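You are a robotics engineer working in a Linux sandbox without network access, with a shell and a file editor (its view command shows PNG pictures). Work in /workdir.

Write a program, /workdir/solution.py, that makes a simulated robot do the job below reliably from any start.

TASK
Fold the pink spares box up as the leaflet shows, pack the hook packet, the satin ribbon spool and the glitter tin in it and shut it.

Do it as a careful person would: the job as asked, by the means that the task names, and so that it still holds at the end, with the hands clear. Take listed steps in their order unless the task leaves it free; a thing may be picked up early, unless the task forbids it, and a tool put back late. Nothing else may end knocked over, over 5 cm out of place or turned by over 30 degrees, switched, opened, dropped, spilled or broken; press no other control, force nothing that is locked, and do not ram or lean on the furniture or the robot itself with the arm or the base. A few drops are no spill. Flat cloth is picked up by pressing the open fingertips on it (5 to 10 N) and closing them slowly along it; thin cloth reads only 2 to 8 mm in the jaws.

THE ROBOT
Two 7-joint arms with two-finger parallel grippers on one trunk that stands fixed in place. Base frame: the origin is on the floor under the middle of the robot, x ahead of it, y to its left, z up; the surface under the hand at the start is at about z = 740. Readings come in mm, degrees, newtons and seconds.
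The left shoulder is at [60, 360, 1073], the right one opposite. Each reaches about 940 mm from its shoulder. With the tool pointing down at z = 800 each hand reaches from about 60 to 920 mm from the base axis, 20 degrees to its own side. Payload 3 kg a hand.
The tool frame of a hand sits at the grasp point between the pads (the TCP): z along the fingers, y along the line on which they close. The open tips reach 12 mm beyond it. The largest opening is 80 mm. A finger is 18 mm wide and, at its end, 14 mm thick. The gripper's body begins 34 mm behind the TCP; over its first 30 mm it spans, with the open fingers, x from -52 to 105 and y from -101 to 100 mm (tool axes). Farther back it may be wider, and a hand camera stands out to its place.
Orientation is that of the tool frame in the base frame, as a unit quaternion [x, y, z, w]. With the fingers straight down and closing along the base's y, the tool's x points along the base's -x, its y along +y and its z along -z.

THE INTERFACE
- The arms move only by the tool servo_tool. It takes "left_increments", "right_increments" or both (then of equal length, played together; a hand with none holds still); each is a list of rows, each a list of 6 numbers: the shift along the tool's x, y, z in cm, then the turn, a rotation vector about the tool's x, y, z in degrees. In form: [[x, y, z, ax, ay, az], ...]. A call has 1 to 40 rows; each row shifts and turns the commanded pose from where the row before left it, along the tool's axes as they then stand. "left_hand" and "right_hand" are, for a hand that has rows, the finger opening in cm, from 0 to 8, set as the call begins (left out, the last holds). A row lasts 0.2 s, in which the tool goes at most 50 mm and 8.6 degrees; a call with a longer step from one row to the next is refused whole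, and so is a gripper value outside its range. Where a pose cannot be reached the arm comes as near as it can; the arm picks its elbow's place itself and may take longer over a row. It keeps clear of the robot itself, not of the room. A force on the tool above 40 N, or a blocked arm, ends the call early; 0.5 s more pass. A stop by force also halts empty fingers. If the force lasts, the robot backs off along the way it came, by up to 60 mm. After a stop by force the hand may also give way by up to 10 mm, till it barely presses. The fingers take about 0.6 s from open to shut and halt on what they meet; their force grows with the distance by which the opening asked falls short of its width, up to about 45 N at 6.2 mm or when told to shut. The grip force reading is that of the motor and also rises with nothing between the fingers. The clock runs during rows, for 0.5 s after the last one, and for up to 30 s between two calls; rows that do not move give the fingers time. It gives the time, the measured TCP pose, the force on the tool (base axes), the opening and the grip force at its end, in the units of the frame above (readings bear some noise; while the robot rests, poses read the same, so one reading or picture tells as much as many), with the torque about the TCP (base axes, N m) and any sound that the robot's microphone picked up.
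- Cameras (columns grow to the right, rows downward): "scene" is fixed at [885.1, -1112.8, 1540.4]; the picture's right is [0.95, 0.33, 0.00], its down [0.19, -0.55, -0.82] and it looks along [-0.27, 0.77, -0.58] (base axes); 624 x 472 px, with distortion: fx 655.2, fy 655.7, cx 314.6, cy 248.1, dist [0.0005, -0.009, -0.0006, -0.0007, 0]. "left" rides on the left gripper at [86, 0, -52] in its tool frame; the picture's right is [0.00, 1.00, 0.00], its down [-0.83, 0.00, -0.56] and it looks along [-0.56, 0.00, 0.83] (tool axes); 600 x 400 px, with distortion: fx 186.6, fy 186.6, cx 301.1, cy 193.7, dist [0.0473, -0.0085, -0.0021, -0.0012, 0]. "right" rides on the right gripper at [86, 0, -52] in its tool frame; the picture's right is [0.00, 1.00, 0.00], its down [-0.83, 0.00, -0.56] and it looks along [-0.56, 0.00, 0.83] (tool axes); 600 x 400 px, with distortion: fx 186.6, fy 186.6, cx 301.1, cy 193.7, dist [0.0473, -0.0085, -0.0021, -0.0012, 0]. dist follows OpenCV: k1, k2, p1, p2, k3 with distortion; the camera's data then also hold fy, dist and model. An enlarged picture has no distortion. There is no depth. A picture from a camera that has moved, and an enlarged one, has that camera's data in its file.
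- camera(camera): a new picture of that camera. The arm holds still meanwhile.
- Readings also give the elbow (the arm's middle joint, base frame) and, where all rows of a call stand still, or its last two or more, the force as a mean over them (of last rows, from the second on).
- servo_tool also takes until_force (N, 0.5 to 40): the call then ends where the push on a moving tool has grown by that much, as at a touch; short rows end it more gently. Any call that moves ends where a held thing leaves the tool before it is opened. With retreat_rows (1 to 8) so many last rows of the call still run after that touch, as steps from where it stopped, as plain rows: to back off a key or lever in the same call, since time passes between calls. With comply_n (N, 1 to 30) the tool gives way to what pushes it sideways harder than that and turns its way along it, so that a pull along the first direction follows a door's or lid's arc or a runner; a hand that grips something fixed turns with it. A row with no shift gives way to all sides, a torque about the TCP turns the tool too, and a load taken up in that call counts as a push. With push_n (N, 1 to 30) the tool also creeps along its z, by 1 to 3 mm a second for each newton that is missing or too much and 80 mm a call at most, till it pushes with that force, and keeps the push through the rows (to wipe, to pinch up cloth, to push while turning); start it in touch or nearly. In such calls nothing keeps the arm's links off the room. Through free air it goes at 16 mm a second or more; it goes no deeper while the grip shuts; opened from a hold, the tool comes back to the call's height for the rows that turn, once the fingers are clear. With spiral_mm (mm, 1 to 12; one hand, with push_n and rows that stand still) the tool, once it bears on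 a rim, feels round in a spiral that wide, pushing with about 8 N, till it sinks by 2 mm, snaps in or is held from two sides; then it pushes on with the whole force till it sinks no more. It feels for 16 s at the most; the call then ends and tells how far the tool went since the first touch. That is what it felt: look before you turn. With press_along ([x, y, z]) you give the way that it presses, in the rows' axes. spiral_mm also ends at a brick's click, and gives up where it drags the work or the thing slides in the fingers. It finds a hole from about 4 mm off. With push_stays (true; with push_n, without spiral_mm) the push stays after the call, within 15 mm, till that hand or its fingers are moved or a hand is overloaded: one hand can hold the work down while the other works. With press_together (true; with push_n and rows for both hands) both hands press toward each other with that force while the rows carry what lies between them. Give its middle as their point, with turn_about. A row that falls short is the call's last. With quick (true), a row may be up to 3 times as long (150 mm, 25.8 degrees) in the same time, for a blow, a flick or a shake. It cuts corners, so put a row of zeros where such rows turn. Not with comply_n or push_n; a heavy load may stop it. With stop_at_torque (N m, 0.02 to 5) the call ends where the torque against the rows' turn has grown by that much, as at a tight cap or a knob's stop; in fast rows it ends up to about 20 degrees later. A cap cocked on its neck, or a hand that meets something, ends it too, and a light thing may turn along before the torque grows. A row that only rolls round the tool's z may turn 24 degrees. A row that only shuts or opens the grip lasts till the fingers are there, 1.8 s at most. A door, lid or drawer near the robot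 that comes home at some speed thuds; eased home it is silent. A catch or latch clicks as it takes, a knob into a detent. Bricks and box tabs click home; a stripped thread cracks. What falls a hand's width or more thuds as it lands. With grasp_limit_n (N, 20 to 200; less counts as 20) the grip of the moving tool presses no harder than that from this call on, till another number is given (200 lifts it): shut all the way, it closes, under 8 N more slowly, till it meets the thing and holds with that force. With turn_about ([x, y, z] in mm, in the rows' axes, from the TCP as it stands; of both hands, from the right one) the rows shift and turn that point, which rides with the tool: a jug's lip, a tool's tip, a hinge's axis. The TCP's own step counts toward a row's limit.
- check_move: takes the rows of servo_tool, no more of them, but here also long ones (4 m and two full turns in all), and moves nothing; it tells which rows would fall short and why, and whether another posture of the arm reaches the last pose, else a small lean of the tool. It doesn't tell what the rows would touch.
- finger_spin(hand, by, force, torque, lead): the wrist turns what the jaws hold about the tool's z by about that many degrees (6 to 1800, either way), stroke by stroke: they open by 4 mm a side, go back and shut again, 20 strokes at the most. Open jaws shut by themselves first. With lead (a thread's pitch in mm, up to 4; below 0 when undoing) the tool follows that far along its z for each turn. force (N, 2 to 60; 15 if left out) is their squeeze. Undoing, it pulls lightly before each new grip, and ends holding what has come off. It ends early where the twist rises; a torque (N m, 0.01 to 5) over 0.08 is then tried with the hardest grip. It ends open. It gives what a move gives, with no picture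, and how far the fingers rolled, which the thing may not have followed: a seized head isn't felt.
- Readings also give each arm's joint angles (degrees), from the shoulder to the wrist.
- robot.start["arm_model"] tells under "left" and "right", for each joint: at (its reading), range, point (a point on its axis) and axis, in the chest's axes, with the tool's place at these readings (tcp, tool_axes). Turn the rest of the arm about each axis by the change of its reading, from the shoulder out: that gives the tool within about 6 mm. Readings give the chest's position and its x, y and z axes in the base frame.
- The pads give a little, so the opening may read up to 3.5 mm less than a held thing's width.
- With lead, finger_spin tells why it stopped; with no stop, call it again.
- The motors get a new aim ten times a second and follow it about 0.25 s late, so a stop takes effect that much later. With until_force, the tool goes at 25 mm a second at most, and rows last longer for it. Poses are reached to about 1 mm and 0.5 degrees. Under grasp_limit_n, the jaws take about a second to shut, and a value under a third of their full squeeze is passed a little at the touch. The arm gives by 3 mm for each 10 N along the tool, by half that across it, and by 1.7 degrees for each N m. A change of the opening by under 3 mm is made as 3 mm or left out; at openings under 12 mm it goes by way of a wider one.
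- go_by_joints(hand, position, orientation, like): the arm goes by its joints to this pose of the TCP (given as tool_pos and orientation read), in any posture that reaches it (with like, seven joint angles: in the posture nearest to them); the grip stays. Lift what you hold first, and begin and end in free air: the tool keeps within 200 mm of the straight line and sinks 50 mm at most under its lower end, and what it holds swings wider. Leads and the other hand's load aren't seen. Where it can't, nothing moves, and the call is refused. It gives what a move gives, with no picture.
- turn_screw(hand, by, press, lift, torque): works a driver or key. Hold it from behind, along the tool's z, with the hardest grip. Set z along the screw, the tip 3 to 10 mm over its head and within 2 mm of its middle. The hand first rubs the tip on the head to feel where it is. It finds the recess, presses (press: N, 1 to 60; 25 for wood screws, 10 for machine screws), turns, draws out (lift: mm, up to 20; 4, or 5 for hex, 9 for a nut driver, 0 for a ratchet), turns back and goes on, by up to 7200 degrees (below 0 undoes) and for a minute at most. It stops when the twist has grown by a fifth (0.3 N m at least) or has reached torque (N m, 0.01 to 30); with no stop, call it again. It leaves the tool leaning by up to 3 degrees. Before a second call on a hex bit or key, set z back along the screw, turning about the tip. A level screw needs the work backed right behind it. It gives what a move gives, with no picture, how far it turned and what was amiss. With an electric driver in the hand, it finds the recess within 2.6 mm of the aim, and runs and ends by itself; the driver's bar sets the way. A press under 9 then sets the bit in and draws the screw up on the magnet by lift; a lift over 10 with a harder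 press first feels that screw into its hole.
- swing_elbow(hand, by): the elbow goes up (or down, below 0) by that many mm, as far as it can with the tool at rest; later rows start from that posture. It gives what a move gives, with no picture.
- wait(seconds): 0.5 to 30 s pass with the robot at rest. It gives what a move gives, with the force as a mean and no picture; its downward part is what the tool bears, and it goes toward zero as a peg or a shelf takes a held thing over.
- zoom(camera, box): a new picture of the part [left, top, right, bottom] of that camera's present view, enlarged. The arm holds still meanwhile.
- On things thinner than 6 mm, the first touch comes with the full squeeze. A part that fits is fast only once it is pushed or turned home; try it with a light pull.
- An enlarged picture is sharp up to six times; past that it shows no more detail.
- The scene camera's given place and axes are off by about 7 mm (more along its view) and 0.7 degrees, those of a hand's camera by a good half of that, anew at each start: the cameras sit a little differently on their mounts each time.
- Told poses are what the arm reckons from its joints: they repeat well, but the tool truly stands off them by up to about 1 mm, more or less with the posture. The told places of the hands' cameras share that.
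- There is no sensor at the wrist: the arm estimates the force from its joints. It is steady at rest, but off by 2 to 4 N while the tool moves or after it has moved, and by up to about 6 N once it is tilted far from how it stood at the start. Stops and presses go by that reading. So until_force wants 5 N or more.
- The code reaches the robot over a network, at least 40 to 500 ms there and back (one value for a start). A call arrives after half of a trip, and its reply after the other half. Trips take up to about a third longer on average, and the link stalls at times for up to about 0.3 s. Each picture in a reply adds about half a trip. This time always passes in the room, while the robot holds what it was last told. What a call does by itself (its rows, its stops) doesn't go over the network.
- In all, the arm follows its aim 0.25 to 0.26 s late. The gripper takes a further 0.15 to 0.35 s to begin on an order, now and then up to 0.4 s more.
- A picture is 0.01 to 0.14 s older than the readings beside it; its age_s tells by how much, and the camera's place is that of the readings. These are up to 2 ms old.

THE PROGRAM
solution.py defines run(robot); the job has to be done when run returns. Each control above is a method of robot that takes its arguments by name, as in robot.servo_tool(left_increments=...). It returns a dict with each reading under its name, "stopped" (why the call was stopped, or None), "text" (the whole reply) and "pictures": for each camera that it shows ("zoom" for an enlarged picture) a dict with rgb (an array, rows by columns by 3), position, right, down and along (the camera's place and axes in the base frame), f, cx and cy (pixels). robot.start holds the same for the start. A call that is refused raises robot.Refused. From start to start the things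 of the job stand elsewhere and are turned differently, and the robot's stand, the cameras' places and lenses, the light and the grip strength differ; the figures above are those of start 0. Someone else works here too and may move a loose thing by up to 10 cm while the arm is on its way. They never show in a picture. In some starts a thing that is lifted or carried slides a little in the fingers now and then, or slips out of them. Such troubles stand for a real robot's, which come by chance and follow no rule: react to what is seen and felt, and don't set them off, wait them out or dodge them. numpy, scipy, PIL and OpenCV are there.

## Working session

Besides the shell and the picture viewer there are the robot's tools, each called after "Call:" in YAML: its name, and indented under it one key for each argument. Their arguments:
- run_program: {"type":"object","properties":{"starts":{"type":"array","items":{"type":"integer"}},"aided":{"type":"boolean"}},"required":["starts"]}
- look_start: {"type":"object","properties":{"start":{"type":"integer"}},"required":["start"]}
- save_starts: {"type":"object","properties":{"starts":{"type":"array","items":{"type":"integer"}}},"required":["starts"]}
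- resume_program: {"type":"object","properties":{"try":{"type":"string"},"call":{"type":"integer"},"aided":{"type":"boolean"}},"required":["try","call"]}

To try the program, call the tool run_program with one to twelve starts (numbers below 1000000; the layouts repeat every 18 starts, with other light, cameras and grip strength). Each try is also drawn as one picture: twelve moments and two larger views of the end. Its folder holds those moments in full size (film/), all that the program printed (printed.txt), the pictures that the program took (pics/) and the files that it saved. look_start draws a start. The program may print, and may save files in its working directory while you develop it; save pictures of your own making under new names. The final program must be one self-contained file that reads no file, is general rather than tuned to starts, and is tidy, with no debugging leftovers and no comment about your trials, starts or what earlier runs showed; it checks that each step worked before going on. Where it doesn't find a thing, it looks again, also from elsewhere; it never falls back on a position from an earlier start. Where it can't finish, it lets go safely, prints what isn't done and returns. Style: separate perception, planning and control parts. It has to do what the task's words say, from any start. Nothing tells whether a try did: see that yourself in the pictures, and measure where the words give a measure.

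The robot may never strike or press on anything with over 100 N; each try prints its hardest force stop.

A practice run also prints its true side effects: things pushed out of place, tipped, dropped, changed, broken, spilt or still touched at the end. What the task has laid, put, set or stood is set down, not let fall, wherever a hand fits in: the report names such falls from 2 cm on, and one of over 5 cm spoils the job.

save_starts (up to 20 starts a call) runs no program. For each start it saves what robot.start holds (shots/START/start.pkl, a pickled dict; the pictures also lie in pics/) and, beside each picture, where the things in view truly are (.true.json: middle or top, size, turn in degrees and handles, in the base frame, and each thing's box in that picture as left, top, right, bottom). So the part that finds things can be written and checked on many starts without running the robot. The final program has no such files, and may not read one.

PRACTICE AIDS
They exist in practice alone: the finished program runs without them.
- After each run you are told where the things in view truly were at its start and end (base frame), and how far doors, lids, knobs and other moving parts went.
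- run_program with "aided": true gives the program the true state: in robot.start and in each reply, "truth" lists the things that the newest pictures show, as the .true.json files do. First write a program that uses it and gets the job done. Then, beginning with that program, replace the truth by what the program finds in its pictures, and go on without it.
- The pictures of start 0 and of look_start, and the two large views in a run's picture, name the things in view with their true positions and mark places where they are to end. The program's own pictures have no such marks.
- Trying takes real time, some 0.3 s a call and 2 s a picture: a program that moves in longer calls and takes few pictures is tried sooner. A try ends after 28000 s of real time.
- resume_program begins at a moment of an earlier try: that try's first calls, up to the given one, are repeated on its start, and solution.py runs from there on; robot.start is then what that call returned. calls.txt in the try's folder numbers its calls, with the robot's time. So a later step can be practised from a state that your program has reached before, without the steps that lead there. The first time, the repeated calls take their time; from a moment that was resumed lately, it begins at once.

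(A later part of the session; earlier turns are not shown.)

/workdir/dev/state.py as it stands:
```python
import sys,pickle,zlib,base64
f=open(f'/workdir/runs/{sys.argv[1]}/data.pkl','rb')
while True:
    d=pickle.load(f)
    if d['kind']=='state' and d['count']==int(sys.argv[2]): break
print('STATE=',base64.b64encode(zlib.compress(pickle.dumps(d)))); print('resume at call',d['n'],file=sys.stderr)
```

```bash
cd /workdir; wc -l src/*.py dev/*.py | tail -80; cat mk.sh
```

```text
   371 src/a_geom.py
   230 src/b_see.py
   117 src/b_world.py
   671 src/c_plan.py
   202 src/d_ctrl.py
   287 src/e_job.py
   313 dev/c_plan_v1.py
   308 dev/c_plan_v2.py
   296 dev/c_plan_v3.py
   404 dev/c_plan_v4.py
   423 dev/c_plan_v5.py
   630 dev/c_plan_v6.py
   155 dev/d_ctrl_v5.py
   181 dev/d_ctrl_v6.py
    98 dev/dbg.py
    29 dev/e1.py
    22 dev/e10.py
    18 dev/e2.py
    29 dev/e3.py
    22 dev/e4.py
     9 dev/e5.py
    19 dev/e6.py
    15 dev/e7.py
     9 dev/e8.py
     6 dev/e9.py
     5 dev/ed.py
    37 dev/fake.py
    25 dev/geo.py
   125 dev/h.py
    29 dev/kin.py
    93 dev/lib0.py
    12 dev/mont.py
    36 dev/p1.py
    16 dev/p2.py
    18 dev/p3.py
    12 dev/r2.py
    29 dev/rect.py
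    28 dev/s1.py
    10 dev/s2.py
    12 dev/s3.py
    11 dev/s4.py
    34 dev/s5.py
     6 dev/state.py
    46 dev/steps.py
     8 dev/study.py
     9 dev/t1.py
    20 dev/t2.py
    29 dev/t3.py
    16 dev/tab.py
     8 dev/why.py
    12 dev/x1.py
    31 dev/x10.py
     4 dev/x11.py
    17 dev/x12.py
     0 dev/x12f.py
    17 dev/x13.py
    17 dev/x14.py
    13 dev/x15.py
    16 dev/x16.py
    14 dev/x2.py
    30 dev/x3.py
    35 dev/x4.py
    14 dev/x5.py
    10 dev/x6.py
    35 dev/x63.py
    22 dev/x64.py
    14 dev/x7.py
    18 dev/x8.py
    26 dev/x9.py
    19 dev/x_post.py
    19 dev/x_prise.py
  5921 total
#!/bin/bash
# ./mk.sh CHEAT [LAST] [run_dir step]: practice build
cd /workdir; { cat src/[a-e]_*.py; echo "CHEAT=${1:-0}; LAST=${2:-99}"; [ -n "$3" ] && python3 dev/state.py $3 $4; cat dev/h.py $EXTRA; } > solution.py; python3 -m py_compile solution.py
```

```bash
cd /workdir; cat src/a_geom.py
```

```text
"""Folds the pink mailer box, packs three things in it and shuts it (units: mm, degrees, N)."""
import itertools
from collections import namedtuple
from functools import partial

import cv2
import numpy as np
from scipy import ndimage
from scipy.spatial import ConvexHull, cKDTree
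from scipy.spatial.transform import Rotation

# ======================================================================== geometry

X, Y, Z = np.eye(3)
HANDS = ('left', 'right')
TABLE_Z = 740.0
TIP = 12.2        # fingertips beyond the TCP
FINGER = 14.0     # thickness of a fingertip
HALF_PAD = 9.0    # half the width of a fingertip


def vec(*v):
    return np.array(v, float)


def unit(v):
    return np.asarray(v, float) / np.linalg.norm(v)


def rot(axis, degrees):
    return Rotation.from_rotvec(unit(axis) * np.radians(degrees)).as_matrix()


def heading(degrees):
    return rot(Z, degrees) @ X


def pointing_down(closing):
    """Tool orientation with the fingers straight down and closing along a level direction."""
    return np.column_stack([np.cross(closing, -Z), closing, -Z])


def leaned(R, toward, degrees):
    """The orientation R with the wrist tipped toward a level direction."""
    return rot(np.cross(Z, toward), degrees) @ R


def other(hand):
    return 'right' if hand == 'left' else 'left'


def tool_pose(reading, hand):
    return vec(*reading[hand + '_tool_pos']), Rotation.from_quat(reading[hand + '_orientation']).as_matrix()


def between(a, b, step, turn):
    """Poses from a (left out) to b, no more than step and turn apart."""
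    rv = Rotation.from_matrix(a[1].T @ b[1]).as_rotvec()
    n = max(1, int(np.ceil(max(np.linalg.norm(b[0] - a[0]) / step, np.degrees(np.linalg.norm(rv)) / turn) - 1e-6)))
    return [(a[0] + (b[0] - a[0]) * k / n, a[1] @ Rotation.from_rotvec(rv * k / n).as_matrix())
            for k in range(1, n + 1)]


class Unfinished(Exception):
    """The job cannot go on."""


# ======================================================================== the box
# Box frame: origin on the table under the middle of the base, y toward the lid.

CARD = 3.0
Panel = namedtuple('Panel', 'parent hinge out outline')


def _panels():
    def both(half):
        return half + [(-x, y) for x, y in reversed(half)]

    ear = [(88.5, 63.2), (135, 63.2), (135, 103), (125, 122), (88.5, 122)]
    wing = [(82, 123), (98, 129), (110, 140), (119, 155), (124.5, 172), (124.5, 217), (82, 233)]
    table = [('base', None, (0, 0), (0, 1), both([(86.5, -66.5), (86.5, 66.5)])),
             ('front', 'base', (0, -66.5), (0, -1), both([(86, -66.5), (86, -118)])),
             ('top', 'front', (0, -118), (0, -1), both([(82, -118), (82, -125)])),
             ('inner', 'top', (0, -125), (0, -1), both([(82, -125), (81, -172)])),
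             ('back', 'base', (0, 66.5), (0, 1), both([(86, 66.5), (86, 118)])),
             ('lid', 'back', (0, 118), (0, 1), both([(82, 118), (82, 241)])),
             ('flap', 'lid', (0, 241), (0, 1), both([(77, 241), (65.5, 283)]))]
    for s, tag in ((1, '+'), (-1, '-')):
        table += [('side' + tag, 'base', (s * 86.5, 0), (s, 0),
                   [(s * 86.5, -63.2), (s * 137, -63.2), (s * 137, 63.2), (s * 86.5, 63.2)]),
                  ('front ear' + tag, 'side' + tag, (s * 112, -63.2), (0, -1), [(s * x, -y) for x, y in ear]),
                  ('back ear' + tag, 'side' + tag, (s * 112, 63.2), (0, 1), [(s * x, y) for x, y in ear]),
                  ('wing' + tag, 'lid', (s * 82, 195), (s, 0), [(s * x, y) for x, y in wing])]
    return {name: Panel(parent, vec(*hinge, CARD / 2), vec(*out, 0), np.array([(x, y, CARD / 2) for x, y in outline]))
            for name, parent, hinge, out, outline in table}


PANELS = _panels()
BORDERS = {name: ConvexHull(panel.outline[:, :2]).equations for name, panel in PANELS.items()}


def _edge_samples(outline, step=4.0):
    """Points along a panel's outline, and points a little way outside them."""
    points, beyond = [], []
    for a, b in zip(outline, np.roll(outline, -1, 0)):
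        out = unit(np.cross(b - a, Z))
        out *= np.sign(out @ (a - outline.mean(0)))
        count = int(np.linalg.norm(b - a) / step)
        for share in (np.arange(count)[1:] / count if count > 2 else []):
            points.append(a + share * (b - a))
            beyond.append(out)
    return np.array(points), np.array(beyond)


EDGE_SAMPLES = {name: _edge_samples(panel.outline) for name, panel in PANELS.items()}


def panel_frames(angles):
    """For each panel the motion (R, t) that takes it from the flat blank to where these crease angles put it."""
    frames = {'base': (np.eye(3), np.zeros(3))}
    for name, panel in PANELS.items():
        if panel.parent:
            R, t = frames[panel.parent]
            axis = np.cross(panel.out, Z)
            fold = cv2.Rodrigues(axis * np.radians(angles.get(name, 0.0)))[0]
            frames[name] = (R @ fold, t + R @ (panel.hinge - fold @ panel.hinge))
    return frames


def distance_to_card(points, angles):
    """Distance from points in the box frame to the nearest panel."""
    nearest = np.full(points.shape[:-1], np.inf)
    for name, (R, t) in panel_frames(angles).items():
        flat = (points - t) @ R
        beyond = (np.tensordot(BORDERS[name][:, :2], flat[..., :2], (1, -1)).T + BORDERS[name][:, 2]).T.max(0).clip(0)
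        nearest = np.minimum(nearest, np.hypot(beyond, flat[..., 2] - CARD / 2) - CARD / 2)
    return nearest


class Box:
    """Where the box stands and how far its creases are folded."""

    def __init__(self, x, y, yaw, angles=None, z=TABLE_Z):
        self.origin, self.yaw, self.angles = vec(x, y, z), yaw, dict(angles or {})
        self.R = rot(Z, yaw)

    def to_world(self, points):
        return points @ self.R.T + self.origin

    def from_world(self, points):
        return (points - self.origin) @ self.R

    def place(self, pose):
        return self.to_world(pose[0]), self.R @ pose[1]

    def changed(self, angles=(), shift=np.zeros(3), turn=0.0):
        """The box with other crease angles, or after a shift (in its own frame) and a turn."""
        x, y, z = self.to_world(shift)
        return Box(x, y, self.yaw + turn, {**self.angles, **dict(angles)}, z)

    def apart(self, other):
        """How far the corners of the base are from those of another place."""
        return np.linalg.norm(self.to_world(PANELS['base'].outline) - other.to_world(PANELS['base'].outline), axis=1).max()


# ======================================================================== the things and the room

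PACKET, SPOOL, TIN = 'hook packet', 'satin ribbon spool', 'glitter tin'
SHAPES = {PACKET: (60, 38, 0), SPOOL: (50, 50, 25), TIN: (41, 41, 20.5)}        # length, width, corner radius
THING_HEIGHT = 18.0
LEAFLET = (420, 297)


class Thing:
    """One of the things to pack, by the middle of its underside and the heading of its length."""

    def __init__(self, name, foot, yaw=0.0):
        self.name, self.foot, self.yaw = name, foot, yaw

    def beyond_outline(self, points):
        length, width, corner = SHAPES[self.name]
        excess = np.abs((points[..., :2] - self.foot[:2]) @ rot(Z, self.yaw)[:2, :2]) - vec(length, width) / 2 + corner
        return np.linalg.norm(np.maximum(excess, 0), axis=-1) + np.minimum(excess.max(-1), 0) - corner

    def distance(self, points):
        side, above = self.beyond_outline(points), points[..., 2] - self.foot[2] - THING_HEIGHT
        return np.hypot(np.maximum(side, 0), np.maximum(above, 0)) + np.minimum(np.maximum(side, above), 0)

    def near(self, other):
        return np.abs(other.beyond_outline(self.outline())).max() < 9

    def outline(self):
        length, width, corner = SHAPES[self.name]
        around = np.array([heading(angle) for angle in range(0, 360, 15)])
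        reach = np.full(len(around), corner) if corner else 0.5 / np.abs(around[:, :2] / (length, width)).max(1)
        return self.foot + (around * reach[:, None]) @ rot(Z, self.yaw).T


class Block:
    """A cuboid in the room that the arms have to keep off."""

    def __init__(self, centre, axes, size):
        self.centre, self.axes, self.half = centre, axes, vec(*size) / 2

    def distance(self, points):
        excess = np.abs((points - self.centre) @ self.axes) - self.half
        return np.linalg.norm(np.maximum(excess, 0), axis=-1) + np.minimum(excess.max(-1), 0)


class Clutter:
    """Whatever else stands on the table, as a field of distances to points on it."""

    CORNER, CELL, CELLS = vec(150, -750, TABLE_Z), 5.0, np.array([210, 300, 36])

    def __init__(self, points):
        points = points + np.clip(2 * (points[:, 2:] - TABLE_Z - 60), 0, 25) * Z        # the tips of thin things hardly show
        cells = np.round((points - self.CORNER) / self.CELL).astype(int)
        solid = np.zeros(self.CELLS, bool)
        solid[tuple(cells[((cells >= 0) & (cells < self.CELLS)).all(1)].T)] = True
        solid[-1, 0, 0] = True
        solid = np.logical_or.accumulate(solid[..., ::-1], 2)[..., ::-1]
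        self.field = (ndimage.distance_transform_edt(~solid) * self.CELL).astype(np.float32)

    def distance(self, points):
        cells = np.round((points - self.CORNER) / self.CELL).astype(int)
        inside = np.clip(cells, 0, self.CELLS - 1)
        return self.field[tuple(np.moveaxis(inside, -1, 0))] + self.CELL * np.abs(cells - inside).max(-1)


class Room:
    """The obstacles, the things to pack and the part of the table that is known to be there."""

    def __init__(self, fixtures, table_points):
        self.fixtures, self.things = fixtures, {}
        self.borders = ConvexHull(table_points[:, :2]).equations

    def distance(self, points, but=None):
        things = [thing for name, thing in self.things.items() if name != but]
        return np.min([obstacle.distance(points) for obstacle in self.fixtures + things], 0)

    def on_table(self, points):
        """How far points are inside the table's edge."""
        return -(points[..., :2] @ self.borders[:, :2].T + self.borders[:, 2]).max(-1)


# ======================================================================== the arms

def _hand_balls():
    """Balls (x, y, z, radius in the tool frame) that fill the hand and the link that carries it."""
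    balls = [(0, y, 66, 20) for y in range(-81, 82, 18)] + [(0, y, 100, 27) for y in range(-75, 76, 25)]
    balls += [(-39, y, h, 14) for y in (-22, 0, 22) for h in (70, 86)]
    balls += [(96, 0, 77, 19), (70, 0, 90, 8), (48, 0, 100, 8), (0, -62, 163, 28), (0, 80, 140, 20)]
    balls += [(0, 0, h, 46) for h in (160, 195, 230, 265)]
    return np.array([(x, y, TIP - h, r) for x, y, h, r in balls], float)


HAND_BALLS = _hand_balls()
HAND_RADII = HAND_BALLS[:, 3]
FINGER_RADII = vec(11, 13, 11, 13, 9, 9)
FOREARM_BALLS = np.array([(0, -25, 52), (0, 20, 55), (0, 72, 53), (-55, 62, 52), (-115, 48, 54), (-175, 32, 58),
                          (-60, 0, 50), (-240, 5, 60), (-300, 0, 58)], float)     # along it, inward, radius
ARM_RADII = np.concatenate([HAND_RADII, FOREARM_BALLS[:, 2], [72, 68, 68, 68]])


def finger_balls(opening):
    """Centres (tool frame) of the balls of FINGER_RADII: four for the shanks of the fingers, then two for their tips."""
    side, out, height = vec(1, 1, -1, -1, 1, -1), vec(8, 15, 8, 15, 7, 7), vec(21, 35, 21, 35, 9, 9)
    across = side * (np.asarray(opening)[..., None] / 2 + out)
    return across[..., None] * Y + (TIP - height)[:, None] * Z


class Arm:
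    """Kinematics and bulk of one arm. The methods work on stacks of postures."""

    def __init__(self, start, hand):
        model = start['arm_model'][hand]
        chest, at = np.array(start['chest axes'], float).T, np.array(start['chest position'], float)
        self.zero = np.array(model['at'], float)
        self.low, self.high = np.array(model['range'], float).T
        self.axes = np.array([unit(chest @ a) for a in model['axis']])
        self.points = np.array(model['point'], float) @ chest.T + at
        self.tcp, self.tool = chest @ model['tcp'] + at, chest @ np.array(model['tool_axes'], float).T
        self.cross = np.array([np.cross(np.eye(3), a) for a in self.axes])
        self.shoulder = self.points[0]
        self.inward = -np.sign(self.shoulder[1])

    def forward(self, q):
        """TCP, tool axes, and a point and the axis of each joint."""
        turn = np.radians(q - self.zero)[:, :, None, None]
        turns = np.eye(3) + np.sin(turn) * self.cross + (1 - np.cos(turn)) * (self.cross @ self.cross)
        R, t = np.tile(np.eye(3), (len(q), 1, 1)), np.zeros((len(q), 3))
        points, axes = [], []
        for i in range(7):
            points.append(R @ self.points[i] + t)
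            axes.append(R @ self.axes[i])
            R = R @ turns[:, i]
            t = points[-1] - R @ self.points[i]
        return R @ self.tcp + t, R @ self.tool, np.stack(points, 1), np.stack(axes, 1)

    def inverse(self, p, R, q, steps, swivel=None):
        """Postures near q that reach the poses, and by how much they miss them."""
        for step in range(steps):
            tcp, tool, points, axes = self.forward(q)
            error = np.concatenate([(p - tcp) / 300, Rotation.from_matrix(R @ tool.transpose(0, 2, 1)).as_rotvec()], 1)
            Jt = np.concatenate([np.cross(axes, tcp[:, None] - points) / 300, axes], 2)
            J = Jt.transpose(0, 2, 1)
            dq = np.zeros(q.shape + (1,))
            if swivel is not None and step < steps - 4:
                dq[:, 2, 0] = 0.6 * np.radians(swivel - q[:, 2])
            dq = (dq + Jt @ np.linalg.solve(J @ Jt + 1e-3 * np.eye(6), error[..., None] - J @ dq))[..., 0]
            dq *= np.minimum(1, 0.5 / (np.abs(dq).max(1, keepdims=True) + 1e-9))
            q = np.clip(q + np.degrees(dq), self.low, self.high)
        return q, 300 * np.linalg.norm(error, axis=1)

    def postures(self, p, R, swivel):
        """Elbow-up postures for the poses, with the last joint as near to the middle of its range as can be."""
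        q = np.tile(vec(0, 20, 0, 120, 0, 45, 0), (len(p), 1))
        q[:, 0] = self.axes[0, 2] * np.degrees(np.arctan2(p[:, 1] - self.shoulder[1], p[:, 0] - self.shoulder[0]))
        _, tool, _, axes = self.forward(q)
        roll = np.degrees(np.arctan2((R[:, :, 0] * tool[:, :, 1]).sum(1), (R[:, :, 0] * tool[:, :, 0]).sum(1)))
        roll *= (axes[:, 6] * tool[:, :, 2]).sum(1)
        middle = (self.low[6] + self.high[6]) / 2
        q[:, 6] = np.clip((roll - middle + 180) % 360 - 180 + middle, self.low[6], self.high[6])
        return self.inverse(p, R, q, 22, swivel)

    def track(self, p, R, q):
        """The postures in which the servo would follow rows of poses from postures q, and by how much it would miss each."""
        path, misses = [q], [np.zeros(len(q))]
        for i in range(1, p.shape[1]):
            shift, turn = np.abs(p[:, i] - p[:, i - 1]).max(), np.abs(R[:, i] - R[:, i - 1]).max()
            q, miss = self.inverse(p[:, i], R[:, i], q, 5 if shift > 25 or turn > 0.1 else 3) if shift + turn > 1e-6 else (q, misses[-1])
            path.append(q)
            misses.append(miss)
        return np.stack(path, 1), np.stack(misses, 1)

    def spread(self, stops, count=None):
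        """Postures along straight lines from stop to stop, closer together toward both ends."""
        stops = np.array(stops)
        steps = np.maximum(np.abs(np.diff(stops, axis=0)).max(1) / 12, np.linalg.norm(np.diff(self.forward(stops)[0], axis=0), axis=1) / 40)
        marks = np.append(0, np.cumsum(steps + 1e-6))
        share = np.linspace(0, 1, count or int(marks[-1]) + 3)
        share = share / 2 + (1 - np.cos(np.pi * share)) / 4
        return np.column_stack([np.interp(share * marks[-1], marks, joint) for joint in stops.T])

    def margin(self, q):
        """Degrees left to the nearest joint limit or to a stretched elbow."""
        return np.minimum(np.minimum(q - self.low, self.high - q).min(-1), q[..., 3] - 32)

    def balls(self, q):
        """Centres of the balls of ARM_RADII."""
        tcp, tool, points, axes = self.forward(q)
        elbow, wrist = points[:, 3], points[:, 4]
        along = axes[:, 4] * np.sign(((wrist - elbow) * axes[:, 4]).sum(1))[:, None]
        links = [wrist + a * along + self.inward * b * axes[:, 5] for a, b, _ in FOREARM_BALLS]
        links += [elbow] + [self.shoulder + k * (points[:, 2] - self.shoulder) for k in (0.2, 0.5, 0.8)]
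        hand = tcp[:, None] + HAND_BALLS[:, :3] @ tool.transpose(0, 2, 1)
        return np.concatenate([hand, np.stack(links, 1)], 1)

    def apart(self, q, other):
        """How far any part of the arm is from where it would be in another posture."""
        return np.linalg.norm(np.subtract(*self.balls(np.array([q, other]))), axis=1).max()


def gap_between(sweep, stands):
    """Least gap between the sweep of one arm and each of the stands of the other (stacks of ball centres)."""
    middle = sweep[0, 0]
    centres, radii = (sweep - middle).reshape(-1, 3).astype(np.float32), np.tile(ARM_RADII, len(sweep)).astype(np.float32)
    others = (stands - middle).reshape(-1, 3).astype(np.float32)
    squares = (centres ** 2).sum(1)[:, None] + (others ** 2).sum(1) - 2 * centres @ others.T
    gaps = (np.sqrt(np.abs(squares)) - radii[:, None]).min(0)
    return (gaps.reshape(stands.shape[:2]) - ARM_RADII).min(1)
```

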